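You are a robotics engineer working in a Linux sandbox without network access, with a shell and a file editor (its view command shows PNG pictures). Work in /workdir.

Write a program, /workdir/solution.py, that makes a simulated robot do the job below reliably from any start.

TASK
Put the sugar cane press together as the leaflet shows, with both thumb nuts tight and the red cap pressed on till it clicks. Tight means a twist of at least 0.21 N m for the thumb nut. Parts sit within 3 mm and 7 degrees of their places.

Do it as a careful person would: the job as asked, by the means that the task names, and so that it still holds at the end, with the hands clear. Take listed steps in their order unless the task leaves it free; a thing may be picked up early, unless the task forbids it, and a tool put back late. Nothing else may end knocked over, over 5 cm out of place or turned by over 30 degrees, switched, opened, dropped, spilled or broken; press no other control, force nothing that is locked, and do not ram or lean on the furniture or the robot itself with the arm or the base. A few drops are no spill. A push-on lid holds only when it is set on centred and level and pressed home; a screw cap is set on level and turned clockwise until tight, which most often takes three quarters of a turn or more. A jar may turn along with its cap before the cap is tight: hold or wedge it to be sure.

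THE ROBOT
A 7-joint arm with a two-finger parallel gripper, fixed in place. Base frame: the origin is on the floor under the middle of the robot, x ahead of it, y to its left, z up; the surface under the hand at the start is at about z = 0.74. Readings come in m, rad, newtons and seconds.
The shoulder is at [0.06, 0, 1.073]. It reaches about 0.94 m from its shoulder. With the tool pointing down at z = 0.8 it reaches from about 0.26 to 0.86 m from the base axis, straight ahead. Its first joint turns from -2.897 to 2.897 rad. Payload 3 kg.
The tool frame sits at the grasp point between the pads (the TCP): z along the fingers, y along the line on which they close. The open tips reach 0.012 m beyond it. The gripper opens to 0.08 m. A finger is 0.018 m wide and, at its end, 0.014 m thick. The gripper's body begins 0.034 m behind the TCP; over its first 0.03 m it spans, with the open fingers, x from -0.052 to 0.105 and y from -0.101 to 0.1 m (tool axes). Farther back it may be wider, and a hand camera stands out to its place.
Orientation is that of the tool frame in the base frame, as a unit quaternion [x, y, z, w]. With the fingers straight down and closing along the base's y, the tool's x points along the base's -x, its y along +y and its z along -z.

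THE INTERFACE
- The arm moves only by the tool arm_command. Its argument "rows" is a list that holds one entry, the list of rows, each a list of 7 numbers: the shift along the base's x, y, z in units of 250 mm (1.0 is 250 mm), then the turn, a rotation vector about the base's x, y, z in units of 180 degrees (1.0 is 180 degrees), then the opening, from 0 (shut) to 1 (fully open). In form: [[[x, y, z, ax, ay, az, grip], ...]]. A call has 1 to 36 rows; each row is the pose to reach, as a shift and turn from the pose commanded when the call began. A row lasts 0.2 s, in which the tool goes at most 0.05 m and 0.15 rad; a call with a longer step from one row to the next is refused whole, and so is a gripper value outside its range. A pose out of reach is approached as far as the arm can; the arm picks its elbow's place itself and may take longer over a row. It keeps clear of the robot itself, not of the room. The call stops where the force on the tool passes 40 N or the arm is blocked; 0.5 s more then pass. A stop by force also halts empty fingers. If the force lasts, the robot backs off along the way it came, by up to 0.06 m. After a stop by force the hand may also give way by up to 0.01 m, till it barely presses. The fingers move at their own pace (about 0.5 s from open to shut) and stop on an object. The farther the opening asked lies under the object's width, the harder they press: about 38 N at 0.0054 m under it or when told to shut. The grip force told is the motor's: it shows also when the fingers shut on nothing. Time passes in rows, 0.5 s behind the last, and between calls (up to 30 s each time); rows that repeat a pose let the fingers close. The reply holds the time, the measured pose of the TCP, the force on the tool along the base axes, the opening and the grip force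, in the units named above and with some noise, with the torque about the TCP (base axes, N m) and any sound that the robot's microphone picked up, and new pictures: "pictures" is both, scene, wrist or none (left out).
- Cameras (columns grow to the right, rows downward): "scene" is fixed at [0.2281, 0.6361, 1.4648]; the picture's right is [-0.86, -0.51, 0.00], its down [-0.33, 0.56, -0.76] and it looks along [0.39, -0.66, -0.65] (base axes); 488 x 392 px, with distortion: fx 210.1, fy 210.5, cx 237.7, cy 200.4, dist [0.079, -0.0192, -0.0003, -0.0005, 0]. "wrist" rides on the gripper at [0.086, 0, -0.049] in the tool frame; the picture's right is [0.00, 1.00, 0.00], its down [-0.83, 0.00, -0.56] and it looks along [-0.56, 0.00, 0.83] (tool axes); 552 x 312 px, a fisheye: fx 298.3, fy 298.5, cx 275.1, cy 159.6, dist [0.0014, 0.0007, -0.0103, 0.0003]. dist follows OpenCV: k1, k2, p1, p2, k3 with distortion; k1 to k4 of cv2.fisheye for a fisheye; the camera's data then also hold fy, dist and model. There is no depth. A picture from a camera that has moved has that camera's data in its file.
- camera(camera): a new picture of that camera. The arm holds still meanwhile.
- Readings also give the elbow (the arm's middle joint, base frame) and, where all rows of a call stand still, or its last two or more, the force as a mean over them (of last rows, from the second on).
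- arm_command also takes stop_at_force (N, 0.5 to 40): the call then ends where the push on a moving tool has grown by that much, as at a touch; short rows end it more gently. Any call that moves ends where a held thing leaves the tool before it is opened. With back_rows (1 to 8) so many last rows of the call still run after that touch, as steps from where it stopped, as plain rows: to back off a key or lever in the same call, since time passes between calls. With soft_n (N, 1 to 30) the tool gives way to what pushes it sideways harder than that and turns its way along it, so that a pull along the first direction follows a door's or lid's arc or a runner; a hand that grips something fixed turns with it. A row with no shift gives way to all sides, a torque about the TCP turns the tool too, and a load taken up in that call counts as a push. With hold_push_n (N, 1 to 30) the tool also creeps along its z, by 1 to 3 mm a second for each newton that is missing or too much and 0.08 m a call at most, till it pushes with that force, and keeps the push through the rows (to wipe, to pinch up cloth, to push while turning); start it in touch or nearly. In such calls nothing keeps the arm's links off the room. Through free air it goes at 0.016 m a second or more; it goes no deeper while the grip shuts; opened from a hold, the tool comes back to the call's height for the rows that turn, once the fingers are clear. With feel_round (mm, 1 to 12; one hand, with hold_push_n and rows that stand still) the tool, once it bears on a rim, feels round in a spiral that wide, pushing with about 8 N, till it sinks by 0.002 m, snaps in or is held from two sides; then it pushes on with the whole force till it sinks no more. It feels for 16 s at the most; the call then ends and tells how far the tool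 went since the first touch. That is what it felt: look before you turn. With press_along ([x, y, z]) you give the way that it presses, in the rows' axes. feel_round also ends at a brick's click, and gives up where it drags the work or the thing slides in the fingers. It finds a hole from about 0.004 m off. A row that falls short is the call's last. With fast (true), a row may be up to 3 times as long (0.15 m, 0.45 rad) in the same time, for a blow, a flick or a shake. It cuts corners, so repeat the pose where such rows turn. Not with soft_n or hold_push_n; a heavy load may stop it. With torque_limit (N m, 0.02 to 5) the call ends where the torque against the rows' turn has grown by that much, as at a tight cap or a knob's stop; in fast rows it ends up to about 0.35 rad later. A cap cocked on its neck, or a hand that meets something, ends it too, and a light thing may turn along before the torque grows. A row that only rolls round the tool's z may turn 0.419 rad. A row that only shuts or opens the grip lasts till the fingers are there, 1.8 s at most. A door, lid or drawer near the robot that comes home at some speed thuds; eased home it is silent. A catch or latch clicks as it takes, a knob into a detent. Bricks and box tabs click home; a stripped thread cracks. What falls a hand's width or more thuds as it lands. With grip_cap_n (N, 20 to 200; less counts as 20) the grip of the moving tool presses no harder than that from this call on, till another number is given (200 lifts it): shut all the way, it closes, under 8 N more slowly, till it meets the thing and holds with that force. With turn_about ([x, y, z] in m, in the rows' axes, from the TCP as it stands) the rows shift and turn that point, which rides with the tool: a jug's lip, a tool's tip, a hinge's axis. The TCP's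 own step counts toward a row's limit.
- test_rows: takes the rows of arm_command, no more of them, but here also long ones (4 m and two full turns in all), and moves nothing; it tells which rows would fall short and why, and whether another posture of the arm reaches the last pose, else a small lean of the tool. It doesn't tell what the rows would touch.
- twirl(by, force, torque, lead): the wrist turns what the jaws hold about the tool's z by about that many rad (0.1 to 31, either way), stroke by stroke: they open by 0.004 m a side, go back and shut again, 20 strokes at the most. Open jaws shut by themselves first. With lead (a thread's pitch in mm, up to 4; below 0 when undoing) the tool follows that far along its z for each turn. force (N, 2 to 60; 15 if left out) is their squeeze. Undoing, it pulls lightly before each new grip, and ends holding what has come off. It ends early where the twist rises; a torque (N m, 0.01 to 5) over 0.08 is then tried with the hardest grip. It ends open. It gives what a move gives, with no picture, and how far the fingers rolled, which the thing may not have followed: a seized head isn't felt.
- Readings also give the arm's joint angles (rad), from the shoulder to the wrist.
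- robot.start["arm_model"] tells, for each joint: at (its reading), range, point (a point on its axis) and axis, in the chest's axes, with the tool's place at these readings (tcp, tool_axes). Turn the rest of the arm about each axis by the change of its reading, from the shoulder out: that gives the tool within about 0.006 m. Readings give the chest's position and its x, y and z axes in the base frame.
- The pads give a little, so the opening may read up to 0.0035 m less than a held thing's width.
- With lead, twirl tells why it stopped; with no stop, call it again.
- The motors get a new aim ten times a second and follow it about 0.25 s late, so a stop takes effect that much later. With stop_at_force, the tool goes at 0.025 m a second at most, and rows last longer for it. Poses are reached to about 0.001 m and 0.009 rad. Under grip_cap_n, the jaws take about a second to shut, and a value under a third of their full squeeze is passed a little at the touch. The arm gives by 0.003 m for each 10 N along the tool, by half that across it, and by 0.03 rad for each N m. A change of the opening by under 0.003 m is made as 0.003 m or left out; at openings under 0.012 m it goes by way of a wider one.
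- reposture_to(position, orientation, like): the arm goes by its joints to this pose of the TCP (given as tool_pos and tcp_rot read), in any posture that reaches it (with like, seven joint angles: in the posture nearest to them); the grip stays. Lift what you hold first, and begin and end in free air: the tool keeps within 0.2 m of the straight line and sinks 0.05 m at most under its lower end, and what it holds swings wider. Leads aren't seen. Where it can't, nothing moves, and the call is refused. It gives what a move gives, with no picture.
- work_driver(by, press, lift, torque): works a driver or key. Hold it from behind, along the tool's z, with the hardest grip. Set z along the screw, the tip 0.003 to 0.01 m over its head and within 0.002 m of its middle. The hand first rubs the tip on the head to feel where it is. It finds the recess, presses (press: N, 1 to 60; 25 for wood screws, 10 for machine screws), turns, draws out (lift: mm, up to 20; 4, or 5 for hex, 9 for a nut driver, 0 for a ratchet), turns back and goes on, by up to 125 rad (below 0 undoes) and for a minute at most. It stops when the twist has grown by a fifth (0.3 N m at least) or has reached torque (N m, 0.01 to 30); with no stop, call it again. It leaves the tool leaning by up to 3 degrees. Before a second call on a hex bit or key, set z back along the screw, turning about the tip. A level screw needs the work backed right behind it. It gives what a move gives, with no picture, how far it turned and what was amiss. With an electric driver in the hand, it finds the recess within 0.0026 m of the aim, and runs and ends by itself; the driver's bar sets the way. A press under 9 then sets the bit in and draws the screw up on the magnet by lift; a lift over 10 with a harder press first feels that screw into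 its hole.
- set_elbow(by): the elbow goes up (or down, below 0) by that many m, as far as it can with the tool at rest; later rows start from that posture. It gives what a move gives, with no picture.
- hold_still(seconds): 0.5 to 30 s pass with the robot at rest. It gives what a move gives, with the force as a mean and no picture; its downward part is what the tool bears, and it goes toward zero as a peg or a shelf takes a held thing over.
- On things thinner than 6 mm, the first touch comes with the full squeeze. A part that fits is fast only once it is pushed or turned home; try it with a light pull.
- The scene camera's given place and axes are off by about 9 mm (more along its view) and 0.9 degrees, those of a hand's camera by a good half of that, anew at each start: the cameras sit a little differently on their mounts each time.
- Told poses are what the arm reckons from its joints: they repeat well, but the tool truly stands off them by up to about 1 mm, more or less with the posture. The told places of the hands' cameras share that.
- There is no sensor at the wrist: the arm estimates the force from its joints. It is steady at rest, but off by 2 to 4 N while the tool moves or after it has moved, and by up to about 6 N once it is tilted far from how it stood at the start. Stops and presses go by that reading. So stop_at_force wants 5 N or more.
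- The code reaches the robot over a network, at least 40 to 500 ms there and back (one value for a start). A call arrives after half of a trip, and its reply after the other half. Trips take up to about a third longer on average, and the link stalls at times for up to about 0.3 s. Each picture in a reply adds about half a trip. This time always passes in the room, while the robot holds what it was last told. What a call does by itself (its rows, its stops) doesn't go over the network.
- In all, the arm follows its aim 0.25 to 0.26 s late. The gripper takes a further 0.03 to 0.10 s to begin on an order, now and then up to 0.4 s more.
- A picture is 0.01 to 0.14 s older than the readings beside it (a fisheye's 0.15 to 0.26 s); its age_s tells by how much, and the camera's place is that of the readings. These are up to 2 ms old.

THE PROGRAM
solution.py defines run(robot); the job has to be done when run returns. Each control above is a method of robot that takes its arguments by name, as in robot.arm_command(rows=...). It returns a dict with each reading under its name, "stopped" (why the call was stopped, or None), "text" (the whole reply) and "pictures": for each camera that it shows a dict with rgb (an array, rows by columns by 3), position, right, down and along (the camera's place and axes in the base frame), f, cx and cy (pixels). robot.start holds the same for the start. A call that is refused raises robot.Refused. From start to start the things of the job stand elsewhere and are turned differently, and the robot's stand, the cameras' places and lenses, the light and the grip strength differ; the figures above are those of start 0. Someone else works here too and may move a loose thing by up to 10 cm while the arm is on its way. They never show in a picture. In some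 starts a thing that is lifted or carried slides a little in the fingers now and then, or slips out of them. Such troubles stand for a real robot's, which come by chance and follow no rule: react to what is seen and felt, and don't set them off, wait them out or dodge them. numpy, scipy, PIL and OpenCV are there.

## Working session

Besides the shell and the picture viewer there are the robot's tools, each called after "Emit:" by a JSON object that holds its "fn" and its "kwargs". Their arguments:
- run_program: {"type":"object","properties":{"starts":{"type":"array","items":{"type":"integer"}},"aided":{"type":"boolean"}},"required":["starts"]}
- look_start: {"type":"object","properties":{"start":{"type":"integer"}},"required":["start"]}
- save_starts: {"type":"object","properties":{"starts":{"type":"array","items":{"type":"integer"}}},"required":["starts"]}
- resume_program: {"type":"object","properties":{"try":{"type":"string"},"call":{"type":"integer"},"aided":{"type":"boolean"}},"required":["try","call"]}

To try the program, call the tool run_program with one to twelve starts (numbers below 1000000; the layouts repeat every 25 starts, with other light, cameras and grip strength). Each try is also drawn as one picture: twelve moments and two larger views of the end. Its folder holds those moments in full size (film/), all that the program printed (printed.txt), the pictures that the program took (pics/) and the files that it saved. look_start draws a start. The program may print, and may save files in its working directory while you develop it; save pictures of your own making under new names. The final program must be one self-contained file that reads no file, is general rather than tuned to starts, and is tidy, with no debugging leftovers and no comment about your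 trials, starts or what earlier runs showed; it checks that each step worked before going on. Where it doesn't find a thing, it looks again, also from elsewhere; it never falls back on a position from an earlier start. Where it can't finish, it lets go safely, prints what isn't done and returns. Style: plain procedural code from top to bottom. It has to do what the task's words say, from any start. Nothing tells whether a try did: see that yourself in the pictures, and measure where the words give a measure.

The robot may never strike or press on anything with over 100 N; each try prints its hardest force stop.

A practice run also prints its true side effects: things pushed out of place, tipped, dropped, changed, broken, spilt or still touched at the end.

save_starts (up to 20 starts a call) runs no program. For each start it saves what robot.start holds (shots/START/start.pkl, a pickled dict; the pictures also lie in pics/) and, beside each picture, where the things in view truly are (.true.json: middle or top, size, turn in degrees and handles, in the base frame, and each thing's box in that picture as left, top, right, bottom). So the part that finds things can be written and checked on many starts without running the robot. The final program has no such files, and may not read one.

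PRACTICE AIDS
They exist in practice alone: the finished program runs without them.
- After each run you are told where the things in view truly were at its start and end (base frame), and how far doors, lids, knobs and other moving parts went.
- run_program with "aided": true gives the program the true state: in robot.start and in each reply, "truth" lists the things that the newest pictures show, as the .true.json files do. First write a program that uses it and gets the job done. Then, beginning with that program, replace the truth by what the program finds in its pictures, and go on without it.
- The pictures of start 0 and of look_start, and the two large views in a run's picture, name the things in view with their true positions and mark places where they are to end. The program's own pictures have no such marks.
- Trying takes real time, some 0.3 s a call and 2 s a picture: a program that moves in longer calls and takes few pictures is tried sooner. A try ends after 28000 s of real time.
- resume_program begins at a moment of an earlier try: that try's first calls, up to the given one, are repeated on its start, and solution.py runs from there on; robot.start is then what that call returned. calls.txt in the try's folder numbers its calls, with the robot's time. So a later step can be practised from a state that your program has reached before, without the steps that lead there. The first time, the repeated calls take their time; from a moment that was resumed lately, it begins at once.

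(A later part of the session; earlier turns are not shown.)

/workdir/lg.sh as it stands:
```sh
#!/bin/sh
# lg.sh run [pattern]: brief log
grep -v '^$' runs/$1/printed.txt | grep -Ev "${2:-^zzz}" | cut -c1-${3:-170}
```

Emit:
{"fn": "run_program", "kwargs": {"starts": [101,102,105,106,107,108,109,110,111,113,115,116]}}

```text
start 101: the program ran to its end; ended at 1125 s after 433 calls; force stops 0; side effects: none; picture: runs/033_start101/film.png
truly, at the start (base frame, m): cane press base middle [0.452, 0.397, 0.807], turned -162.0 degrees; brass bush middle [0.633, 0.566, 0.75], turned 89.0 degrees; short roller middle [0.326, 0.566, 0.798], turned -54.0 degrees; spacer sleeve middle [0.24, 0.592, 0.776], turned 157.0 degrees; gear wheel middle [0.661, 0.257, 0.752], turned -169.0 degrees; brass bush middle [0.299, 0.717, 0.75], turned -2.0 degrees; drive roller middle [0.581, 0.523, 0.811], turned -8.0 degrees; spacer sleeve middle [0.489, 0.61, 0.776], turned -58.0 degrees; gear wheel middle [0.77, 0.094, 0.752], turned -152.0 degrees; top plate middle [0.606, 0.164, 0.746], turned -25.0 degrees; crank middle [0.765, 0.396, 0.771], turned 24.0 degrees; thumb nut middle [0.646, 0.437, 0.747], turned -98.0 degrees; thumb nut middle [0.765, 0.217, 0.747], turned -29.0 degrees; spindle cap middle [0.767, 0.294, 0.748], turned 110.0 degrees
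truly, at the end (base frame, m): cane press base middle [0.451, 0.397, 0.807], turned -162.0 degrees; short roller middle [0.478, 0.391, 0.82], turned 18.0 degrees; spacer sleeve middle [0.532, 0.408, 0.806], turned 86.0 degrees; gear wheel middle [0.478, 0.391, 0.868], turned -163.0 degrees; drive roller middle [0.432, 0.376, 0.833], turned -57.0 degrees; spacer sleeve middle [0.38, 0.359, 0.806], turned -10.0 degrees; gear wheel middle [0.433, 0.377, 0.868], turned -147.0 degrees; top plate middle [0.455, 0.384, 0.848], turned -162.0 degrees; crank middle [0.409, 0.412, 0.909], turned 123.0 degrees; thumb nut middle [0.532, 0.408, 0.861], turned 117.0 degrees; thumb nut middle [0.379, 0.359, 0.861], turned -14.0 degrees; spindle cap middle [0.432, 0.377, 0.903], turned -161.0 degrees; roller holder middle [0.428, 0.704, 0.753], turned -45.0 degrees
0
118 1077 gripped crank w 23.0 lean 0 0.71 F 42 at [-0.1 -0.2 13.8]
119 1083 held crank 0.67 d [-0.1  0.   0.1] rot [ 0.   0.8 -0.2]  
120 1083 base base 0.85 d [-0.   0.9] 0.09
121 1088 down crank True from [ 23.9  -0.8 169.1] to [ 24.4  -0.6 140.4] lean -0
122 1093 base base 0.87 d [-0.   0.4] 0.03
123 1093 check crank driv - shor - plat 0.59 cran 0.68 gear 0.92 gear 0.64 slee - slee - bush - bush - nut 0.63 nut -
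124 1099 located cap 0.71/0.70 d [0.4 0.2] 0
125 1102 located cap 0.57/0.61 d [0.5 0.5] 0
126 1108 gripped cap w 20.7 lean 0 0.67 F 42 at [ 0.3 -0.1 13.8]
127 1113 held cap 0.76 d [-1.  -0.   0.9] rot [-0.   1.1 -0. ]  
128 1113 base base 0.75 d [-0.4 -0.1] -0.12
  * 1118 heard snap
129 1118 down cap True from [ 24.7  -0.  169.8] to [ 24.4  -0.2 155. ] lean -0
130 1122 base base 0.89 d [0.4 0.2] 0.15
131 1122 check cap driv - shor - plat 0.64 cran 0.63 gear 0.84 gear 0.83 slee - slee - bush - bush - nut 0.65 nut - cap 0.78
The press is together.
END 1124 cpu 74
real 1960

start 102: the program ran to its end; ended at 979 s after 349 calls; force stops 0; side effects: none; picture: runs/033_start102/film.png
truly, at the start (base frame, m): cane press base middle [0.646, 0.185, 0.807], turned -97.0 degrees; brass bush middle [0.77, 0.259, 0.75], turned -174.0 degrees; short roller middle [0.441, 0.545, 0.798], turned 118.0 degrees; spacer sleeve middle [0.672, 0.394, 0.776], turned -37.0 degrees; gear wheel middle [0.714, 0.001, 0.752], turned -55.0 degrees; brass bush middle [0.568, 0.545, 0.75], turned -70.0 degrees; drive roller middle [0.483, 0.173, 0.811], turned -43.0 degrees; spacer sleeve middle [0.602, 0.348, 0.776], turned -72.0 degrees; gear wheel middle [0.584, -0.11, 0.752], turned 34.0 degrees; top plate middle [0.704, -0.243, 0.746], turned 8.0 degrees; crank middle [0.774, 0.121, 0.771], turned 88.0 degrees; thumb nut middle [0.676, -0.076, 0.747], turned -178.0 degrees; thumb nut middle [0.41, -0.106, 0.747], turned -163.0 degrees; spindle cap middle [0.506, -0.047, 0.748], turned -75.0 degrees
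truly, at the end (base frame, m): cane press base middle [0.645, 0.185, 0.807], turned -97.0 degrees; short roller middle [0.662, 0.207, 0.82], turned 83.0 degrees; spacer sleeve middle [0.65, 0.104, 0.806], turned -44.0 degrees; gear wheel middle [0.657, 0.159, 0.868], turned -84.0 degrees; drive roller middle [0.657, 0.16, 0.833], turned 9.0 degrees; gear wheel middle [0.662, 0.207, 0.868], turned 86.0 degrees; top plate middle [0.659, 0.184, 0.848], turned 83.0 degrees; crank middle [0.615, 0.153, 0.91], turned -171.0 degrees; thumb nut middle [0.649, 0.104, 0.861], turned 141.0 degrees; thumb nut middle [0.668, 0.263, 0.861], turned -166.0 degrees; spindle cap middle [0.657, 0.16, 0.903], turned -72.0 degrees; cane press leaflet middle [0.939, 0.18, 0.873], turned -90.0 degrees; roller holder middle [0.75, 0.395, 0.753], turned -90.0 degrees
 ]
97 928 held crank 0.77 d [-0.2  0.   0.1] rot [-0.   0.2 -0.2]  
98 928 base base 0.77 d [-0.4 -0.7] -0.13
99 932 down crank True from [ 23.9  -0.2 168.4] to [ 23.9   0.2 140. ] lean 0
100 938 base base 0.83 d [-0.4  0.2] 0.02
101 938 check crank driv - shor - plat 0.69 cran 0.61 gear 0.63 gear - slee - slee - bush - bush - nut - nut 0.63
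102 948 located cap 0.71/0.72 d [-0.4 -0.1] 0
103 952 located cap 0.70/0.61 d [-0.4 -0.4] 0
104 962 gripped cap w 21.1 lean -0 0.53 F 40 at [-0.2  0.2 14.3]
105 967 held cap 0.62 d [-0.1  0.1 -0. ] rot [-0.  -0.5 -0. ]  
106 967 base base 0.80 d [ 0.2 -0.2] 0.08
107 970 down cap True from [ 23.9  -0.2 168.5] to [ 24.    0.5 156. ] lean -0
  * 971 heard snap
108 971 down cap True from [ 24.    0.5 156. ] to [ 24.    0.7 154.8] lean -0
109 976 base base 0.83 d [ 0.7 -0.1] 0.09
110 976 check cap driv - shor - plat 0.77 cran 0.52 gear 0.75 gear 0.85 slee - slee - bush - bush - nut 0.71 nut 0.57 cap 0.80
The press is together.
END 979 cpu 55
real 1743

start 105: the program ran to its end; ended at 1299 s after 484 calls; force stops 0; side effects: none; picture: runs/033_start105/film.png
truly, at the start (base frame, m): cane press base middle [0.581, -0.285, 0.807], turned -146.0 degrees; brass bush middle [0.833, -0.024, 0.75], turned -79.0 degrees; short roller middle [0.722, -0.357, 0.798], turned -105.0 degrees; spacer sleeve middle [0.949, -0.091, 0.776], turned 169.0 degrees; gear wheel middle [0.532, -0.7, 0.752], turned -10.0 degrees; brass bush middle [0.529, -0.12, 0.75], turned -48.0 degrees; drive roller middle [0.541, -0.05, 0.811], turned 34.0 degrees; spacer sleeve middle [0.698, 0.0, 0.776], turned -77.0 degrees; gear wheel middle [0.393, -0.555, 0.752], turned -34.0 degrees; top plate middle [0.344, -0.445, 0.746], turned -136.0 degrees; crank middle [0.597, -0.484, 0.771], turned -128.0 degrees; thumb nut middle [0.459, -0.464, 0.747], turned -19.0 degrees; thumb nut middle [0.377, -0.298, 0.747], turned -103.0 degrees; spindle cap middle [0.425, -0.623, 0.748], turned 84.0 degrees
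truly, at the end (base frame, m): cane press base middle [0.581, -0.285, 0.807], turned -146.0 degrees; short roller middle [0.609, -0.284, 0.82], turned -56.0 degrees; spacer sleeve middle [0.522, -0.342, 0.806], turned 73.0 degrees; gear wheel middle [0.569, -0.311, 0.868], turned 49.0 degrees; drive roller middle [0.57, -0.31, 0.833], turned 49.0 degrees; gear wheel middle [0.609, -0.284, 0.868], turned 35.0 degrees; top plate middle [0.59, -0.297, 0.848], turned -146.0 degrees; crank middle [0.537, -0.283, 0.909], turned 139.0 degrees; thumb nut middle [0.523, -0.341, 0.861], turned -71.0 degrees; thumb nut middle [0.655, -0.252, 0.861], turned -114.0 degrees; spindle cap middle [0.569, -0.31, 0.903], turned 98.0 degrees; cane press leaflet middle [0.815, -0.504, 0.873], turned -135.0 degrees; roller holder middle [0.845, -0.216, 0.753], turned -135.0 degrees
4 1234 gripped crank w 23.2 lean 0 0.55 F 36 at [-0.1  0.6 13.6]
135 1248 held crank 0.60 d [-0.2  0.1  0.2] rot [-0.   1.3  0. ]  
136 1248 base base 0.88 d [ 0.1 -1.2] 0.06
137 1252 down crank True from [ 23.5   0.2 168.8] to [ 23.2   0.4 140.1] lean -0
138 1258 base base 0.88 d [0.1 0.9] 0.11
139 1258 check crank driv - shor - cran 0.79 gear 0.63 slee - bush - bush - nut 0.58 nut - slee - plat 0.67 gear 0.88
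140 1268 located cap 0.77/0.78 d [0.4 0.5] 0
141 1272 located cap 0.66/0.63 d [-0.6  0.5] 0
142 1280 gripped cap w 21.2 lean 0 0.46 F 36 at [-0.6  0.4 13. ]
143 1286 held cap 0.46 d [-0.3  0.1  0.1] rot [ 0.  -0.7  0. ]  
144 1286 base base 0.81 d [-0.6  0.5] -0.04
  * 1291 heard snap
145 1291 down cap True from [ 24.   -0.1 168.6] to [ 23.5   0.2 154.6] lean 0
146 1296 base base 0.81 d [ 0.4 -0.6] 0.07
147 1296 check cap driv - shor - cran 0.56 gear 0.75 slee - bush - bush - nut 0.71 nut 0.67 cap 0.84 slee - plat 0.67 gear 0.84
The press is together.
END 1299 cpu 92
real 2010

start 106: the program ran to its end; ended at 1174 s after 401 calls; force stops 1, the hardest at 40 N; side effects: none; picture: runs/033_start106/film.png
truly, at the start (base frame, m): cane press base middle [0.644, 0.077, 0.807], turned -86.0 degrees; brass bush middle [0.551, 0.383, 0.75], turned 76.0 degrees; short roller middle [0.772, 0.176, 0.798], turned -22.0 degrees; spacer sleeve middle [0.61, 0.535, 0.776], turned -7.0 degrees; gear wheel middle [0.802, -0.216, 0.752], turned -27.0 degrees; brass bush middle [0.461, 0.013, 0.75], turned -24.0 degrees; drive roller middle [0.486, 0.07, 0.811], turned -93.0 degrees; spacer sleeve middle [0.582, 0.307, 0.776], turned 155.0 degrees; gear wheel middle [0.466, -0.076, 0.752], turned -50.0 degrees; top plate middle [0.601, -0.196, 0.746], turned -89.0 degrees; crank middle [0.708, -0.131, 0.771], turned 81.0 degrees; thumb nut middle [0.786, -0.138, 0.747], turned -42.0 degrees; thumb nut middle [0.69, -0.332, 0.747], turned -50.0 degrees; spindle cap middle [0.438, -0.181, 0.748], turned -66.0 degrees
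truly, at the end (base frame, m): cane press base middle [0.643, 0.078, 0.807], turned -86.0 degrees; short roller middle [0.656, 0.102, 0.82], turned 4.0 degrees; spacer sleeve middle [0.662, -0.001, 0.806], turned -158.0 degrees; gear wheel middle [0.659, 0.055, 0.868], turned 19.0 degrees; drive roller middle [0.659, 0.055, 0.833], turned -71.0 degrees; spacer sleeve middle [0.652, 0.158, 0.806], turned 148.0 degrees; gear wheel middle [0.656, 0.102, 0.868], turned 4.0 degrees; top plate middle [0.658, 0.079, 0.848], turned -86.0 degrees; crank middle [0.619, 0.041, 0.909], turned -161.0 degrees; thumb nut middle [0.663, -0.001, 0.861], turned 95.0 degrees; thumb nut middle [0.652, 0.158, 0.861], turned -40.0 degrees; spindle cap middle [0.659, 0.055, 0.903], turned -32.0 degrees; cane press leaflet middle [0.943, 0.078, 0.873], turned -91.0 degrees; roller holder middle [0.75, 0.295, 0.753], turned -90.0 degrees
7 gripped crank w 23.4 lean -0 0.72 F 33 at [-0.4  0.  13.7]
108 1115 held crank 0.79 d [-0.5  0.1  0.3] rot [0.  1.7 0.4]  
109 1115 base base 0.84 d [-0.2 -0.6] 0.25
110 1121 down crank True from [ 24.2  -0.3 169.2] to [ 24.    0.7 140.2] lean -0
111 1128 base base 0.73 d [-0.5 -0.3] -0.11
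112 1128 check crank driv - shor - plat 0.57 cran 0.47 gear 0.79 gear 0.53 slee - bush - bush - nut 0.62 slee - nut 0.41
113 1138 located cap 0.66/0.67 d [-0.2  0.1] 0
114 1142 located cap 0.63/0.53 d [-0.6 -0.1] 0
115 1153 gripped cap w 21.1 lean 0 0.54 F 33 at [ 0.7  0.1 13.6]
116 1160 held cap 0.60 d [-0.5  0.1  0.3] rot [-0.   0.2 -0. ]  
117 1160 base base 0.65 d [0.2 0.3] 0.07
  * 1164 heard snap
118 1164 down cap True from [ 24.3   0.  168.9] to [ 23.5   0.1 154.6] lean 0
119 1170 base base 0.66 d [ 0.4 -0.2] -0.01
120 1170 check cap driv - shor - plat 0.72 cran 0.38 gear 0.71 gear 0.64 slee - bush - bush - nut 0.56 cap 0.76 slee - nut 0.56
The press is together.
END 1174 cpu 181
real 2050

start 107: the program ran to its end; ended at 972 s after 366 calls; force stops 0; side effects: none; picture: runs/033_start107/film.png
truly, at the start (base frame, m): cane press base middle [0.501, 0.19, 0.807], turned -82.0 degrees; brass bush middle [0.597, 0.412, 0.75], turned -28.0 degrees; short roller middle [0.779, 0.303, 0.798], turned 180.0 degrees; spacer sleeve middle [0.682, 0.262, 0.776], turned -159.0 degrees; gear wheel middle [0.615, -0.093, 0.752], turned 146.0 degrees; brass bush middle [0.487, 0.424, 0.75], turned -21.0 degrees; drive roller middle [0.664, 0.494, 0.811], turned 104.0 degrees; spacer sleeve middle [0.606, 0.526, 0.776], turned 7.0 degrees; gear wheel middle [0.757, -0.231, 0.752], turned -69.0 degrees; top plate middle [0.487, -0.183, 0.746], turned -178.0 degrees; crank middle [0.746, -0.105, 0.771], turned 176.0 degrees; thumb nut middle [0.802, 0.184, 0.747], turned -151.0 degrees; thumb nut middle [0.649, -0.181, 0.747], turned 136.0 degrees; spindle cap middle [0.781, -0.156, 0.748], turned -120.0 degrees
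truly, at the end (base frame, m): cane press base middle [0.5, 0.19, 0.807], turned -82.0 degrees; short roller middle [0.511, 0.216, 0.82], turned -172.0 degrees; spacer sleeve middle [0.502, 0.271, 0.806], turned -151.0 degrees; gear wheel middle [0.511, 0.216, 0.868], turned -172.0 degrees; drive roller middle [0.517, 0.168, 0.833], turned 112.0 degrees; spacer sleeve middle [0.525, 0.112, 0.806], turned -25.0 degrees; gear wheel middle [0.517, 0.168, 0.868], turned -67.0 degrees; top plate middle [0.514, 0.192, 0.848], turned -82.0 degrees; crank middle [0.478, 0.152, 0.909], turned -158.0 degrees; thumb nut middle [0.526, 0.113, 0.861], turned -115.0 degrees; thumb nut middle [0.503, 0.271, 0.861], turned 82.0 degrees; spindle cap middle [0.517, 0.168, 0.903], turned -91.0 degrees
.2] 1
101 923 gripped crank w 23.2 lean -0 0.43 F 36 at [-0.2 -0.4 14.1]
102 928 held crank 0.63 d [-0.5  0.1  0.1] rot [0.  1.9 0.1]  
103 928 base base 0.71 d [-0.   0.1] -0.04
104 933 down crank True from [ 24.    0.4 169.6] to [ 23.6   0.4 139.8] lean -0
105 938 base base 0.90 d [-0.4  0.2] -0.02
106 938 check crank driv - shor - plat 0.68 cran 0.65 gear 0.75 gear 0.89 slee - slee - bush - bush - nut 0.56 nut 0.66
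107 947 located cap 0.73/0.76 d [-0.1  0.2] 0
108 950 located cap 0.72/0.58 d [-0.2  0. ] 0
109 957 gripped cap w 21.2 lean -1 0.67 F 36 at [-0.   0.  13.5]
110 962 held cap 0.65 d [-0.2  0.   0.1] rot [-0.  -0.2 -0. ]  
111 962 base base 0.81 d [-0.1 -0. ] 0.05
  * 965 heard snap
112 965 down cap True from [ 23.8   0.2 168.8] to [ 24.3   0.1 154.5] lean -1
113 970 base base 0.86 d [ 0.3 -0.3] 0.15
114 970 check cap driv - shor - plat 0.74 cran 0.60 gear 0.71 gear 0.81 slee - slee - bush - bush - nut 0.72 nut 0.62 cap 0.83
The press is together.
END 972 cpu 58
real 1770

start 108: the program ran to its end; ended at 852 s after 338 calls; force stops 0; side effects: none; picture: runs/033_start108/film.png
truly, at the start (base frame, m): cane press base middle [0.654, 0.172, 0.807], turned 13.0 degrees; brass bush middle [0.82, 0.25, 0.75], turned 165.0 degrees; short roller middle [0.488, 0.464, 0.798], turned 19.0 degrees; spacer sleeve middle [0.554, 0.428, 0.776], turned -134.0 degrees; gear wheel middle [0.563, 0.009, 0.752], turned 3.0 degrees; brass bush middle [0.473, 0.255, 0.75], turned 163.0 degrees; drive roller middle [0.702, 0.476, 0.811], turned 137.0 degrees; spacer sleeve middle [0.697, 0.639, 0.776], turned 16.0 degrees; gear wheel middle [0.764, -0.086, 0.752], turned -18.0 degrees; top plate middle [0.569, -0.143, 0.746], turned -131.0 degrees; crank middle [0.86, -0.058, 0.771], turned 86.0 degrees; thumb nut middle [0.826, 0.12, 0.747], turned -65.0 degrees; thumb nut middle [0.684, -0.015, 0.747], turned 67.0 degrees; spindle cap middle [0.819, -0.163, 0.748], turned -117.0 degrees
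truly, at the end (base frame, m): cane press base middle [0.654, 0.172, 0.807], turned 13.0 degrees; short roller middle [0.627, 0.18, 0.82], turned -77.0 degrees; spacer sleeve middle [0.572, 0.167, 0.806], turned -172.0 degrees; gear wheel middle [0.563, 0.009, 0.752], turned 3.0 degrees; drive roller middle [0.674, 0.19, 0.833], turned 117.0 degrees; spacer sleeve middle [0.729, 0.203, 0.806], turned 38.0 degrees; gear wheel middle [0.764, -0.086, 0.752], turned -18.0 degrees; top plate middle [0.651, 0.186, 0.848], turned 13.0 degrees; crank middle [0.86, -0.058, 0.771], turned 86.0 degrees; thumb nut middle [0.826, 0.218, 0.747], turned 117.0 degrees; thumb nut middle [0.572, 0.168, 0.861], turned 98.0 degrees; spindle cap middle [0.819, -0.163, 0.748], turned -117.0 degrees; cane press leaflet middle [0.973, 0.231, 0.873], turned -89.0 degrees; roller holder middle [0.8, 0.445, 0.753], turned -90.0 degrees
0.2 0.5] 0
86 728 gripped nut w 29.4 lean -5 0.43 F 24 at [ 1.7 -0.1 18.6]
  * stop 730 stopped in row 5: the held thing left the tool; the commanded pose is now the measured one [849.8 164.4 119. ]
Setback: a move fell short (stopped in row 5: the held thing left the tool; the commanded pose is now the measured one)
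  forget nut [850.8 165.5   8.8] up 1.00 yaw 0 w 0.0
87 744 stock base cpu 0 missing [] nut 0.75 [826.1 219.2   6.2] up -1.00 yaw 180
88 748 located nut 0.65/0.64 d [-0.4  0.3] 0 up -1.0
Setback: there is no way to take the nut
89 775 stock base cpu 0 missing [] 
90 779 located nut 0.60/0.63 d [-0.3  0.5] 0 up -1.0
Setback: there is no way to take the nut
91 801 stock base cpu 0 missing [] 
92 805 located nut 0.65/0.63 d [-0.1  0.1] 0 up -1.0
Setback: there is no way to take the nut
93 830 stock base cpu 0 missing [] 
94 834 located nut 0.68/0.67 d [0.8 0.2] 0 up -1.0
Setback: there is no way to take the nut
Not done: nut, gear, gear, crank, cap
END 852 cpu 145
real 1508

start 109: the program ran to its end; ended at 1123 s after 410 calls; force stops 0; side effects: none; picture: runs/033_start109/film.png
truly, at the start (base frame, m): cane press base middle [0.636, 0.1, 0.807], turned -90.0 degrees; brass bush middle [0.464, 0.109, 0.75], turned 127.0 degrees; short roller middle [0.688, 0.498, 0.798], turned -43.0 degrees; spacer sleeve middle [0.619, 0.25, 0.776], turned -179.0 degrees; gear wheel middle [0.517, -0.034, 0.752], turned 84.0 degrees; brass bush middle [0.767, 0.039, 0.75], turned -164.0 degrees; drive roller middle [0.785, 0.191, 0.811], turned 24.0 degrees; spacer sleeve middle [0.489, 0.289, 0.776], turned -96.0 degrees; gear wheel middle [0.768, -0.04, 0.752], turned -88.0 degrees; top plate middle [0.46, -0.173, 0.746], turned 29.0 degrees; crank middle [0.612, -0.182, 0.771], turned 124.0 degrees; thumb nut middle [0.73, -0.22, 0.747], turned 168.0 degrees; thumb nut middle [0.86, -0.136, 0.747], turned 165.0 degrees; spindle cap middle [0.579, -0.347, 0.748], turned 58.0 degrees
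truly, at the end (base frame, m): cane press base middle [0.636, 0.1, 0.807], turned -90.0 degrees; short roller middle [0.65, 0.124, 0.82], turned 0.0 degrees; spacer sleeve middle [0.649, 0.02, 0.806], turned 159.0 degrees; gear wheel middle [0.65, 0.124, 0.868], turned -180.0 degrees; drive roller middle [0.65, 0.076, 0.833], turned 15.0 degrees; gear wheel middle [0.65, 0.076, 0.868], turned 16.0 degrees; top plate middle [0.65, 0.1, 0.848], turned 90.0 degrees; crank middle [0.609, 0.065, 0.91], turned -165.0 degrees; thumb nut middle [0.65, 0.18, 0.861], turned 163.0 degrees; thumb nut middle [0.649, 0.02, 0.861], turned -119.0 degrees; spindle cap middle [0.65, 0.076, 0.903], turned 97.0 degrees; cane press leaflet middle [0.935, 0.122, 0.873], turned -91.0 degrees; roller holder middle [0.75, 0.345, 0.753], turned -90.0 degrees
1071 gripped crank w 23.3 lean -0 0.55 F 31 at [-0.3 -0.2 13.6]
110 1076 held crank 0.67 d [ 0.1  0.  -0.2] rot [-0.   0.7 -0. ]  
111 1076 base base 0.74 d [-0.2  0.6] 0.11
112 1080 down crank True from [ 24.3   0.3 168.9] to [ 24.    0.3 139.7] lean -0
113 1085 base base 0.82 d [0.3 0.3] -0.10
114 1085 check crank shor - plat 0.57 cran 0.55 gear 0.82 gear 0.53 slee - slee - bush - bush - nut 0.42 nut 0.51 driv -
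115 1094 located cap 0.64/0.64 d [-0.   0.1] 0
116 1098 located cap 0.59/0.53 d [0.3 0.3] 0
117 1104 gripped cap w 20.9 lean -0 0.62 F 31 at [ 0.2 -0.  13.4]
118 1110 held cap 0.62 d [ 0.  0. -0.] rot [0.  0.1 0. ]  
119 1110 base base 0.63 d [-0.3 -0.9] -0.01
  * 1115 heard snap
120 1115 down cap True from [ 23.3  -0.6 168.8] to [ 23.7   0.4 154.9] lean -1
121 1120 base base 0.67 d [-0.2  0.2] 0.11
122 1120 check cap shor - plat 0.63 cran 0.39 gear 0.75 gear 0.67 slee - slee - bush - bush - nut 0.56 nut 0.57 cap 0.80 driv -
The press is together.
END 1122 cpu 123
real 1968

start 110: the program ran to its end; ended at 1129 s after 394 calls; force stops 0; side effects: none; picture: runs/033_start110/film.png
truly, at the start (base frame, m): cane press base middle [0.48, -0.343, 0.807], turned 123.0 degrees; brass bush middle [0.532, -0.135, 0.75], turned 96.0 degrees; short roller middle [0.798, -0.102, 0.798], turned 113.0 degrees; spacer sleeve middle [0.65, -0.253, 0.776], turned -105.0 degrees; gear wheel middle [0.2, -0.614, 0.752], turned 82.0 degrees; brass bush middle [0.628, -0.446, 0.75], turned -90.0 degrees; drive roller middle [0.596, -0.196, 0.811], turned -73.0 degrees; spacer sleeve middle [0.48, -0.117, 0.776], turned 112.0 degrees; gear wheel middle [0.305, -0.716, 0.752], turned 147.0 degrees; top plate middle [0.32, -0.494, 0.746], turned 175.0 degrees; crank middle [0.418, -0.799, 0.771], turned -24.0 degrees; thumb nut middle [0.562, -0.515, 0.747], turned -154.0 degrees; thumb nut middle [0.475, -0.676, 0.747], turned 167.0 degrees; spindle cap middle [0.401, -0.681, 0.748], turned -138.0 degrees
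truly, at the end (base frame, m): cane press base middle [0.479, -0.343, 0.807], turned 123.0 degrees; short roller middle [0.481, -0.371, 0.82], turned 32.0 degrees; spacer sleeve middle [0.425, -0.284, 0.806], turned -21.0 degrees; gear wheel middle [0.481, -0.371, 0.868], turned 32.0 degrees; drive roller middle [0.455, -0.331, 0.833], turned -132.0 degrees; spacer sleeve middle [0.51, -0.418, 0.806], turned 54.0 degrees; gear wheel middle [0.455, -0.331, 0.868], turned 138.0 degrees; top plate middle [0.468, -0.351, 0.848], turned 122.0 degrees; crank middle [0.483, -0.299, 0.909], turned 48.0 degrees; thumb nut middle [0.511, -0.418, 0.861], turned 64.0 degrees; thumb nut middle [0.424, -0.283, 0.861], turned -156.0 degrees; spindle cap middle [0.455, -0.331, 0.903], turned -75.0 degrees; roller holder middle [0.774, -0.286, 0.753], turned -135.0 degrees
pped crank w 23.3 lean -0 0.67 F 31 at [ 0.2  0.3 13.8]
114 1077 held crank 0.75 d [-0.   0.   0.1] rot [-0.   1.2  0.1]  
115 1077 base base 0.80 d [-0.6 -0.1] -0.02
116 1082 down crank True from [ 24.2  -0.1 169.8] to [ 24.   -0.2 140. ] lean -0
117 1089 base base 0.90 d [0.5 0.1] 0.09
118 1089 check crank driv - shor - plat 0.74 cran 0.71 gear 0.84 gear 0.89 slee - slee - bush - bush - nut 0.57 nut -
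119 1096 located cap 0.70/0.71 d [0.3 0.5] 0
120 1100 located cap 0.73/0.65 d [-0.3 -0.1] 0
121 1110 gripped cap w 21.3 lean -0 0.69 F 31 at [ 0.3  0.2 13.6]
122 1116 held cap 0.68 d [-0.1  0.  -0. ] rot [-0.  -0.2 -0. ]  
123 1116 base base 0.81 d [-0.4 -0. ] 0.03
  * 1120 heard snap
124 1120 down cap True from [ 24.1  -0.4 169.5] to [ 23.9  -0.1 154.7] lean -0
125 1126 base base 0.88 d [ 0.7 -0. ] -0.06
126 1126 check cap driv 0.57 shor 0.57 plat 0.73 cran 0.72 gear 0.87 gear 0.83 slee - slee - bush - bush - nut 0.65 nut 0.69 cap 0.73
The press is together.
END 1129 cpu 59
real 1831

start 111: the program ran to its end; ended at 515 s after 254 calls; force stops 0; side effects: none; picture: runs/033_start111/film.png
truly, at the start (base frame, m): cane press base middle [0.67, 0.02, 0.807], turned 1.0 degrees; brass bush middle [0.578, 0.446, 0.75], turned 166.0 degrees; short roller middle [0.545, 0.207, 0.798], turned -140.0 degrees; spacer sleeve middle [0.73, 0.169, 0.776], turned 151.0 degrees; gear wheel middle [0.472, -0.105, 0.752], turned -136.0 degrees; brass bush middle [0.515, 0.297, 0.75], turned -112.0 degrees; drive roller middle [0.626, 0.287, 0.811], turned -59.0 degrees; spacer sleeve middle [0.655, 0.17, 0.776], turned 26.0 degrees; gear wheel middle [0.45, 0.118, 0.752], turned 126.0 degrees; top plate middle [0.626, -0.156, 0.746], turned 175.0 degrees; crank middle [0.82, -0.161, 0.771], turned -7.0 degrees; thumb nut middle [0.554, -0.276, 0.747], turned -144.0 degrees; thumb nut middle [0.779, -0.245, 0.747], turned 113.0 degrees; spindle cap middle [0.629, -0.252, 0.748], turned -32.0 degrees
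truly, at the end (base frame, m): cane press base middle [0.67, 0.02, 0.807], turned 1.0 degrees; brass bush middle [0.58, 0.446, 0.75], turned 165.0 degrees; short roller middle [0.545, 0.207, 0.798], turned -140.0 degrees; spacer sleeve middle [0.73, 0.169, 0.776], turned 151.0 degrees; gear wheel middle [0.472, -0.105, 0.752], turned -136.0 degrees; drive roller middle [0.536, 0.424, 0.762], turned 58.0 degrees; spacer sleeve middle [0.655, 0.17, 0.776], turned 26.0 degrees; gear wheel middle [0.45, 0.118, 0.752], turned 126.0 degrees; top plate middle [0.626, -0.156, 0.746], turned 175.0 degrees; roller holder middle [0.75, 0.345, 0.753], turned -90.0 degrees
3] 0
48 440 gripped bush w 26.6 lean -0 0.28 F 39 at [-0.4  0.2 22.9]
  forget bush [579.9 446.3  12.5] up 1.00 yaw 0 w 26.6
Setback: the bush does not sit in the fingers as planned
49 459 stock base cpu 0 missing [] bush 0.78 [579.5 446.   12.5] up 1.00 yaw 0
50 466 located bush 0.82/0.82 d [ 0.4 -0.1] 0
51 469 located bush 0.83/0.82 d [0.2 0.6] 0
52 476 gripped bush w 26.6 lean -1 0.31 F 39 at [-0.1  0.1 22.6]
  forget bush [580.  446.4  12.5] up 1.00 yaw 0 w 26.6
Setback: the bush does not sit in the fingers as planned
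53 495 stock base cpu 0 missing [] bush 0.77 [580.4 446.1  12.5] up 1.00 yaw 0
54 501 located bush 0.83/0.83 d [ 0.2 -0.2] 0
55 504 located bush 0.73/0.82 d [-0.2  0.7] 0
56 510 gripped bush w 26.6 lean 0 0.33 F 39 at [-0.4  0.1 23. ]
  forget bush [580.3 446.6  12.5] up 1.00 yaw 0 w 26.6
Setback: the bush does not sit in the fingers as planned
Not done: bush, short roller, drive roller, sleeve, sleeve, plate, nut, nut, gear, gear, crank, cap
END 515 cpu 67
real 700

start 113: the program ran to its end; ended at 1331 s after 420 calls; force stops 0; side effects: none; picture: runs/033_start113/film.png
truly, at the start (base frame, m): cane press base middle [0.499, 0.133, 0.807], turned -4.0 degrees; brass bush middle [0.677, 0.085, 0.75], turned -148.0 degrees; short roller middle [0.664, 0.292, 0.798], turned -132.0 degrees; spacer sleeve middle [0.686, 0.484, 0.776], turned 45.0 degrees; gear wheel middle [0.761, -0.301, 0.752], turned 35.0 degrees; brass bush middle [0.557, 0.346, 0.75], turned 12.0 degrees; drive roller middle [0.752, 0.203, 0.811], turned -97.0 degrees; spacer sleeve middle [0.451, 0.31, 0.776], turned 65.0 degrees; gear wheel middle [0.691, -0.179, 0.752], turned -86.0 degrees; top plate middle [0.585, -0.139, 0.746], turned -90.0 degrees; crank middle [0.731, -0.008, 0.771], turned 161.0 degrees; thumb nut middle [0.486, -0.035, 0.747], turned -126.0 degrees; thumb nut middle [0.724, -0.081, 0.747], turned -68.0 degrees; spindle cap middle [0.642, -0.066, 0.748], turned 130.0 degrees; roller holder middle [0.75, 0.345, 0.753], turned -90.0 degrees
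truly, at the end (base frame, m): cane press base middle [0.499, 0.133, 0.807], turned -5.0 degrees; short roller middle [0.475, 0.149, 0.82], turned -94.0 degrees; spacer sleeve middle [0.58, 0.14, 0.806], turned -20.0 degrees; gear wheel middle [0.523, 0.145, 0.868], turned 10.0 degrees; drive roller middle [0.523, 0.145, 0.833], turned -170.0 degrees; spacer sleeve middle [0.42, 0.153, 0.806], turned 160.0 degrees; gear wheel middle [0.476, 0.149, 0.868], turned -4.0 degrees; top plate middle [0.499, 0.147, 0.848], turned -5.0 degrees; crank middle [0.531, 0.103, 0.91], turned -80.0 degrees; thumb nut middle [0.42, 0.153, 0.861], turned 168.0 degrees; thumb nut middle [0.58, 0.14, 0.861], turned -168.0 degrees; spindle cap middle [0.523, 0.145, 0.903], turned 114.0 degrees; roller holder middle [0.75, 0.345, 0.753], turned -90.0 degrees
 check crank driv - shor - plat - cran 0.66 gear 0.90 gear 0.64 slee - slee - bush - bush - nut 0.78 nut 0.58
113 1270 located cap 0.64/0.63 d [0.2 0.5] 0
114 1283 located cap 0.66/0.73 d [-0.2 -0.7] 0
115 1289 gripped cap w 21.3 lean -15 0.61 F 20 at [ 3.1  0.1 18.4]
116 1292 held cap 0.61 d [-0.4  0.1  0.2] rot [-0.  -0.4  0. ]  
117 1299 set down cap [ 682.3 -110.4    8. ] up 1.00 yaw -40 tilt 0 lean -15
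118 1303 located cap 0.59/0.59 d [0.7 0.7] -0
119 1307 located cap 0.69/0.62 d [-0.3  0. ] 0
120 1317 gripped cap w 21.1 lean -0 0.50 F 20 at [-0.2  0.  13.3]
121 1321 held cap 0.63 d [-0.   0.1 -0.1] rot [-0.  -0.9  0. ]  
122 1321 base base 0.81 d [-0.2  0.1] -0.10
  * 1324 heard snap
123 1324 down cap True from [ 23.6  -0.1 169.1] to [ 23.9   0.2 154.1] lean -0
124 1329 base base 0.82 d [0.2 0.5] 0.08
125 1329 check cap driv - shor 0.61 plat 0.62 cran 0.59 gear 0.89 gear 0.75 slee - slee - bush - bush - nut 0.66 nut 0.62 cap 0.62
The press is together.
END 1331 cpu 69
real 2262

start 115: the program ran to its end; ended at 1002 s after 374 calls; force stops 0; side effects: none; picture: runs/033_start115/film.png
truly, at the start (base frame, m): cane press base middle [0.636, 0.05, 0.807], turned -90.0 degrees; brass bush middle [0.525, 0.253, 0.75], turned 151.0 degrees; short roller middle [0.714, 0.423, 0.798], turned 85.0 degrees; spacer sleeve middle [0.503, 0.064, 0.776], turned 159.0 degrees; gear wheel middle [0.772, 0.03, 0.752], turned -125.0 degrees; brass bush middle [0.513, 0.006, 0.75], turned -167.0 degrees; drive roller middle [0.572, 0.446, 0.811], turned -144.0 degrees; spacer sleeve middle [0.601, 0.257, 0.776], turned -174.0 degrees; gear wheel middle [0.616, -0.433, 0.752], turned -146.0 degrees; top plate middle [0.372, -0.059, 0.746], turned -138.0 degrees; crank middle [0.784, -0.173, 0.771], turned 17.0 degrees; thumb nut middle [0.743, -0.323, 0.747], turned 31.0 degrees; thumb nut middle [0.592, -0.121, 0.747], turned -114.0 degrees; spindle cap middle [0.771, -0.06, 0.748], turned -58.0 degrees
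truly, at the end (base frame, m): cane press base middle [0.636, 0.05, 0.807], turned -90.0 degrees; short roller middle [0.649, 0.074, 0.82], turned 90.0 degrees; spacer sleeve middle [0.649, 0.13, 0.806], turned -162.0 degrees; gear wheel middle [0.65, 0.026, 0.868], turned -165.0 degrees; drive roller middle [0.649, 0.027, 0.833], turned -165.0 degrees; spacer sleeve middle [0.649, -0.029, 0.806], turned 56.0 degrees; gear wheel middle [0.65, 0.074, 0.868], turned -90.0 degrees; top plate middle [0.65, 0.051, 0.848], turned -90.0 degrees; crank middle [0.608, 0.016, 0.909], turned -165.0 degrees; thumb nut middle [0.65, -0.03, 0.861], turned -92.0 degrees; thumb nut middle [0.649, 0.13, 0.861], turned -127.0 degrees; spindle cap middle [0.649, 0.026, 0.903], turned -109.0 degrees; cane press leaflet middle [0.939, 0.08, 0.873], turned -90.0 degrees; roller holder middle [0.75, 0.295, 0.753], turned -90.0 degrees
0.05
105 930 check crank driv - shor - plat 0.72 cran 0.57 gear 0.68 gear 0.89 slee - slee - bush - bush - nut 0.57 nut 0.66
106 939 located cap 0.72/0.73 d [0.6 0.2] 0
107 955 located cap 0.67/0.60 d [ 0.  -0.2] 0
108 962 gripped cap w 20.8 lean 10 0.48 F 26 at [-1.5  0.1 18.2]
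109 966 held cap 0.45 d [-0.5  0.1  0.2] rot [-0.   0.4 -0. ]  
110 972 set down cap [ 672.  -187.2    8. ] up 1.00 yaw -50 tilt 0 lean 10
111 975 located cap 0.79/0.78 d [ 0.8 -0.1] 0
112 979 located cap 0.73/0.54 d [-0.3  0.2] -0
113 988 gripped cap w 21.1 lean 0 0.48 F 26 at [-0.   0.4 13.6]
114 992 held cap 0.66 d [-0.4  0.1  0.1] rot [ 0.  -0.5  0. ]  
115 992 base base 0.76 d [-0.1  0.1] -0.03
  * 995 heard snap
116 995 down cap True from [ 23.9   0.3 169.1] to [ 24.2   0.5 154.7] lean 0
117 1000 base base 0.82 d [ 0.2 -0.2] 0.05
118 1000 check cap driv - shor - plat 0.75 cran 0.50 gear 0.83 gear 0.86 slee - slee - bush - bush - nut 0.64 nut 0.65 cap 0.78
The press is together.
END 1002 cpu 70
real 1844

start 116: the program ran to its end; ended at 983 s after 373 calls; force stops 0; side effects: none; picture: runs/033_start116/film.png
truly, at the start (base frame, m): cane press base middle [0.656, 0.002, 0.807], turned -87.0 degrees; brass bush middle [0.573, 0.349, 0.75], turned 104.0 degrees; short roller middle [0.903, 0.288, 0.798], turned 1.0 degrees; spacer sleeve middle [0.803, 0.069, 0.776], turned -113.0 degrees; gear wheel middle [0.428, -0.011, 0.752], turned 91.0 degrees; brass bush middle [0.774, -0.009, 0.75], turned 44.0 degrees; drive roller middle [0.505, 0.109, 0.811], turned 94.0 degrees; spacer sleeve middle [0.506, 0.201, 0.776], turned -80.0 degrees; gear wheel middle [0.378, -0.253, 0.752], turned 104.0 degrees; top plate middle [0.597, -0.231, 0.746], turned 100.0 degrees; crank middle [0.479, -0.355, 0.771], turned -90.0 degrees; thumb nut middle [0.807, -0.238, 0.747], turned -161.0 degrees; thumb nut middle [0.747, -0.29, 0.747], turned -39.0 degrees; spindle cap middle [0.715, -0.155, 0.748], turned 95.0 degrees
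truly, at the end (base frame, m): cane press base middle [0.655, 0.002, 0.807], turned -87.0 degrees; short roller middle [0.668, 0.026, 0.82], turned -176.0 degrees; spacer sleeve middle [0.673, -0.076, 0.806], turned -139.0 degrees; gear wheel middle [0.668, 0.027, 0.868], turned 94.0 degrees; drive roller middle [0.671, -0.021, 0.833], turned 108.0 degrees; spacer sleeve middle [0.665, 0.082, 0.806], turned -86.0 degrees; gear wheel middle [0.671, -0.02, 0.868], turned -161.0 degrees; top plate middle [0.67, 0.003, 0.848], turned 93.0 degrees; crank middle [0.631, -0.034, 0.909], turned -162.0 degrees; thumb nut middle [0.674, -0.077, 0.861], turned 105.0 degrees; thumb nut middle [0.664, 0.083, 0.861], turned -44.0 degrees; spindle cap middle [0.671, -0.021, 0.903], turned 28.0 degrees; cane press leaflet middle [0.939, 0.03, 0.873], turned -90.0 degrees; roller holder middle [0.75, 0.245, 0.753], turned -90.0 degrees
2 -0.2] -0.10
101 905 check crank driv - shor - plat 0.72 cran 0.57 gear 0.92 gear 0.63 slee - slee - bush - bush - nut 0.63 nut 0.61
102 915 located cap 0.74/0.77 d [0.3 0.3] 0
103 936 located cap 0.63/0.62 d [-0.3 -0.6] 0
104 944 gripped cap w 21.0 lean -15 0.66 F 33 at [ 3.   0.  18.3]
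105 949 held cap 0.65 d [-0.8  0.   0.8] rot [0.  2.5 0. ]  
106 954 set down cap [ 711.8 -234.5    8. ] up 1.00 yaw -70 tilt 0 lean -15
107 958 located cap 0.71/0.75 d [0.5 0.1] -0
108 962 located cap 0.72/0.64 d [-0.4 -0.1] 0
109 968 gripped cap w 21.2 lean 1 0.45 F 33 at [-0.1 -0.3 13.5]
110 972 held cap 0.47 d [-0.4  0.  -0.1] rot [-0.   0.4  0. ]  
111 972 base base 0.79 d [-0.4  0.2] 0.08
  * 976 heard snap
112 976 down cap True from [ 23.9   0.4 169.2] to [ 23.8   0.4 154.5] lean 0
113 981 base base 0.78 d [0.3 0. ] 0.11
114 981 check cap driv - shor - plat 0.73 cran 0.56 gear 0.87 gear 0.82 slee - slee - bush - bush - nut 0.63 nut 0.60 cap 0.76
The press is together.
END 983 cpu 71
real 1760
```

```bash
cd /workdir; F='twirl|base base 0.[5-9]|located [a-z ]* 0.[5-9]./0.[5-9]|twist at the|check|gripped.* 0.[5-9]. F|down.*lean -?[01]$|held [a-z ]*0.[5-9].*\]  $|square|heard snap|together|END|real|stock base cpu [0-9]* missing \[\] leaflet'; for s in 101 102 105 106 107 108 109; do echo "== $s"; ./lg.sh 033_start$s "$F" 190 | head -24; done
```

```text
== 101
23 196 set down bush [238.7 725.6  12.5] up 1.00 yaw 40 tilt 0 lean -10
68 380 base base 0.00 d [0. 0.] 0.00
83 725 located nut 0.49/0.73 d [-0.9  1.1] 0
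93 971 gripped short roller w 8.1 lean -0 0.24 F 42 at [ -0.1  -0.1 108.2]
106 1025 gripped drive roller w 8.1 lean -0 0.23 F 42 at [  0.5  -0.8 114.1]
== 102
54 324 base base 0.00 d [0. 0.] 0.00
63 363 held nut 0.82 d [0.3 0.  4. ] rot [0.  0.3 0. ] SLID WIDE
== 105
6 136 set down bush [ 432.3 -174.5   12.5] up 1.00 yaw -10 tilt 0 lean 20
  * stop 283 stopped in row 6: the held thing left the tool; the commanded pose is now the measured one [696.2 -81.9 149.7]
Setback: a move fell short (stopped in row 6: the held thing left the tool; the commanded pose is now the measured one)
  forget sleeve [698.9   0.5  36. ] up 1.00 yaw 0 w 0.0
42 303 stock base cpu 0 missing [] sleeve 0.75 [700.4 -31.5  36. ] up 1.00 yaw 0
55 370 set down sleeve [752.3 -94.5  36. ] up 1.00 yaw -50 tilt 0 lean -40
  * 426 heard thud
  * stop 426 stopped in row 7: the held thing left the tool; the commanded pose is now the measured one [ 364.1 -431.4  194.2]
Setback: a move fell short (stopped in row 7: the held thing left the tool; the commanded pose is now the measured one)
  forget plate [ 343.5 -445.2    6. ] up 1.00 yaw 44 w 0.0
68 447 stock base cpu 1 missing [] plate 0.90 [ 345.8 -443.     6. ] up 1.00 yaw 46
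73 470 base base 0.00 d [0. 0.] 0.00
98 1012 gripped short roller w 8.1 lean -0 0.10 F 36 at [  0.5   0.5 108.6]
  * 1043 heard thud
  * stop 1043 stopped in row 8: the held thing left the tool; the commanded pose is now the measured one [ 424.5 -532.6  206.1]
Setback: a move fell short (stopped in row 8: the held thing left the tool; the commanded pose is now the measured one)
  forget gear [ 393.6 -555.8    8. ] up 1.00 yaw -34 w 0.0
103 1061 stock base cpu 1 missing [] gear 0.81 [ 394.4 -556.8    8. ] up 1.00 yaw -4
118 1143 set down gear [ 312.3 -694.5    8. ] up 1.00 yaw 30 tilt 0 lean -25
142 1280 gripped cap w 21.2 lean 0 0.46 F 36 at [-0.6  0.4 13. ]
143 1286 held cap 0.46 d [-0.3  0.1  0.1] rot [ 0.  -0.7  0. ]  
== 106
  * stop 140 stopped in row 1: the force on the tool passed its limit at 40 N (the readings are from af [462.7   8.9  27.6]
6 158 set down bush [440.  220.9  12.5] up 1.00 yaw 130 tilt 0 lean 20
23 230 located short roller 0.51/0.49 d [1.5 0.1] -6
  * stop 365 stopped in row 3: the held thing left the tool; the commanded pose is now the measured one [609.9 534.9 166.3]
Setback: a move fell short (stopped in row 3: the held thing left the tool; the commanded pose is now the measured one)
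  forget sleeve [610.1 535.1  36. ] up 1.00 yaw 0 w 0.0
50 381 stock base cpu 3 missing [] sleeve 0.55 [611.8 534.2  36. ] up 1.00 yaw 0
63 454 base base 0.00 d [0. 0.] 0.00
69 479 located nut 0.49/0.51 d [-0.4  0.4] 0
77 728 located nut 0.45/0.44 d [0.5 0.2] 0
  forget nut [ 786.2 -138.     8.8] up 1.00 yaw 0 w 79.7
Setback: the nut is not where it was
78 743 stock base cpu 0 missing [] nut 0.67 [ 786.3 -138.4    8.8] up 1.00 yaw 0
79 748 located nut 0.49/0.50 d [-0.1  0.4] 0
== 107
54 292 base base 0.00 d [0. 0.] 0.00
101 923 gripped crank w 23.2 lean -0 0.43 F 36 at [-0.2 -0.4 14.1]
== 108
14 198 set down bush [653.2 348.9  12.5] up 1.00 yaw -110 tilt 0 lean 10
36 287 down drive roller True from [24.3 -0.7 43.3] to [25.  -0.3 22. ] lean -10
51 355 set down sleeve [573.2 508.9  36. ] up 1.00 yaw 70 tilt 0 lean -45
63 411 held plate 0.77 d [-0.3 -0.   3.6] rot [ 0.  -3.1  0. ] SLID WIDE
64 411 base base 0.00 d [0. 0.] 0.00
67 421 down plate True from [  0.6   0.  169.3] to [  1.   -0.9 101.9] lean 3
70 436 located nut 0.42/0.42 d [-0.1  0.3] 0
  forget nut [684.2 -14.4   8.8] up 1.00 yaw 0 w 79.9
Setback: the nut is not where it was
72 452 stock base cpu 0 missing [] nut 0.68 [684.3 -14.4   8.8] up 1.00 yaw 0
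73 459 located nut 0.40/0.40 d [0.4 0.2] 0
82 697 located nut 0.29/0.06 d [ 0.4 -0.5] 0
  forget nut [825.8 121.    8.8] up 1.00 yaw 0 w 79.9
Setback: the nut is not where it was
83 711 stock base cpu 0 missing [] nut 0.60 [851.5 165.4   8.8] up 1.00 yaw 0
84 715 located nut 0.49/0.49 d [-0.9 -0.4] 0
86 728 gripped nut w 29.4 lean -5 0.43 F 24 at [ 1.7 -0.1 18.6]
  * stop 730 stopped in row 5: the held thing left the tool; the commanded pose is now the measured one [849.8 164.4 119. ]
Setback: a move fell short (stopped in row 5: the held thing left the tool; the commanded pose is now the measured one)
  forget nut [850.8 165.5   8.8] up 1.00 yaw 0 w 0.0
87 744 stock base cpu 0 missing [] nut 0.75 [826.1 219.2   6.2] up -1.00 yaw 180
Setback: there is no way to take the nut
89 775 stock base cpu 0 missing [] 
Setback: there is no way to take the nut
== 109
  * stop 214 stopped in row 6: the held thing left the tool; the commanded pose is now the measured one [784.7 190.2 255.6]
Setback: a move fell short (stopped in row 6: the held thing left the tool; the commanded pose is now the measured one)
  forget drive roller [785.8 191.6  48.8] up 1.00 yaw 22 w 0.0
29 226 stock base cpu 34 missing [] drive roller 0.53 [785.  191.9  48.8] up 1.00 yaw -2
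58 374 base base 0.00 d [0. 0.] 0.00
76 706 set down nut [ 732.5 -157.7    8.8] up 1.00 yaw 100 tilt 0 lean -15
89 979 held gear 0.56 d [ 0.2 -0.1  2.4] rot [-0.1  2.4 -3.7] SLID WIDE
91 983 down gear True from [-24.3   0.1 142.8] to [-24.6   0.7 115.8] lean -2
97 1012 gripped drive roller w 8.1 lean 0 0.09 F 30 at [  0.1  -0.2 113.8]
```

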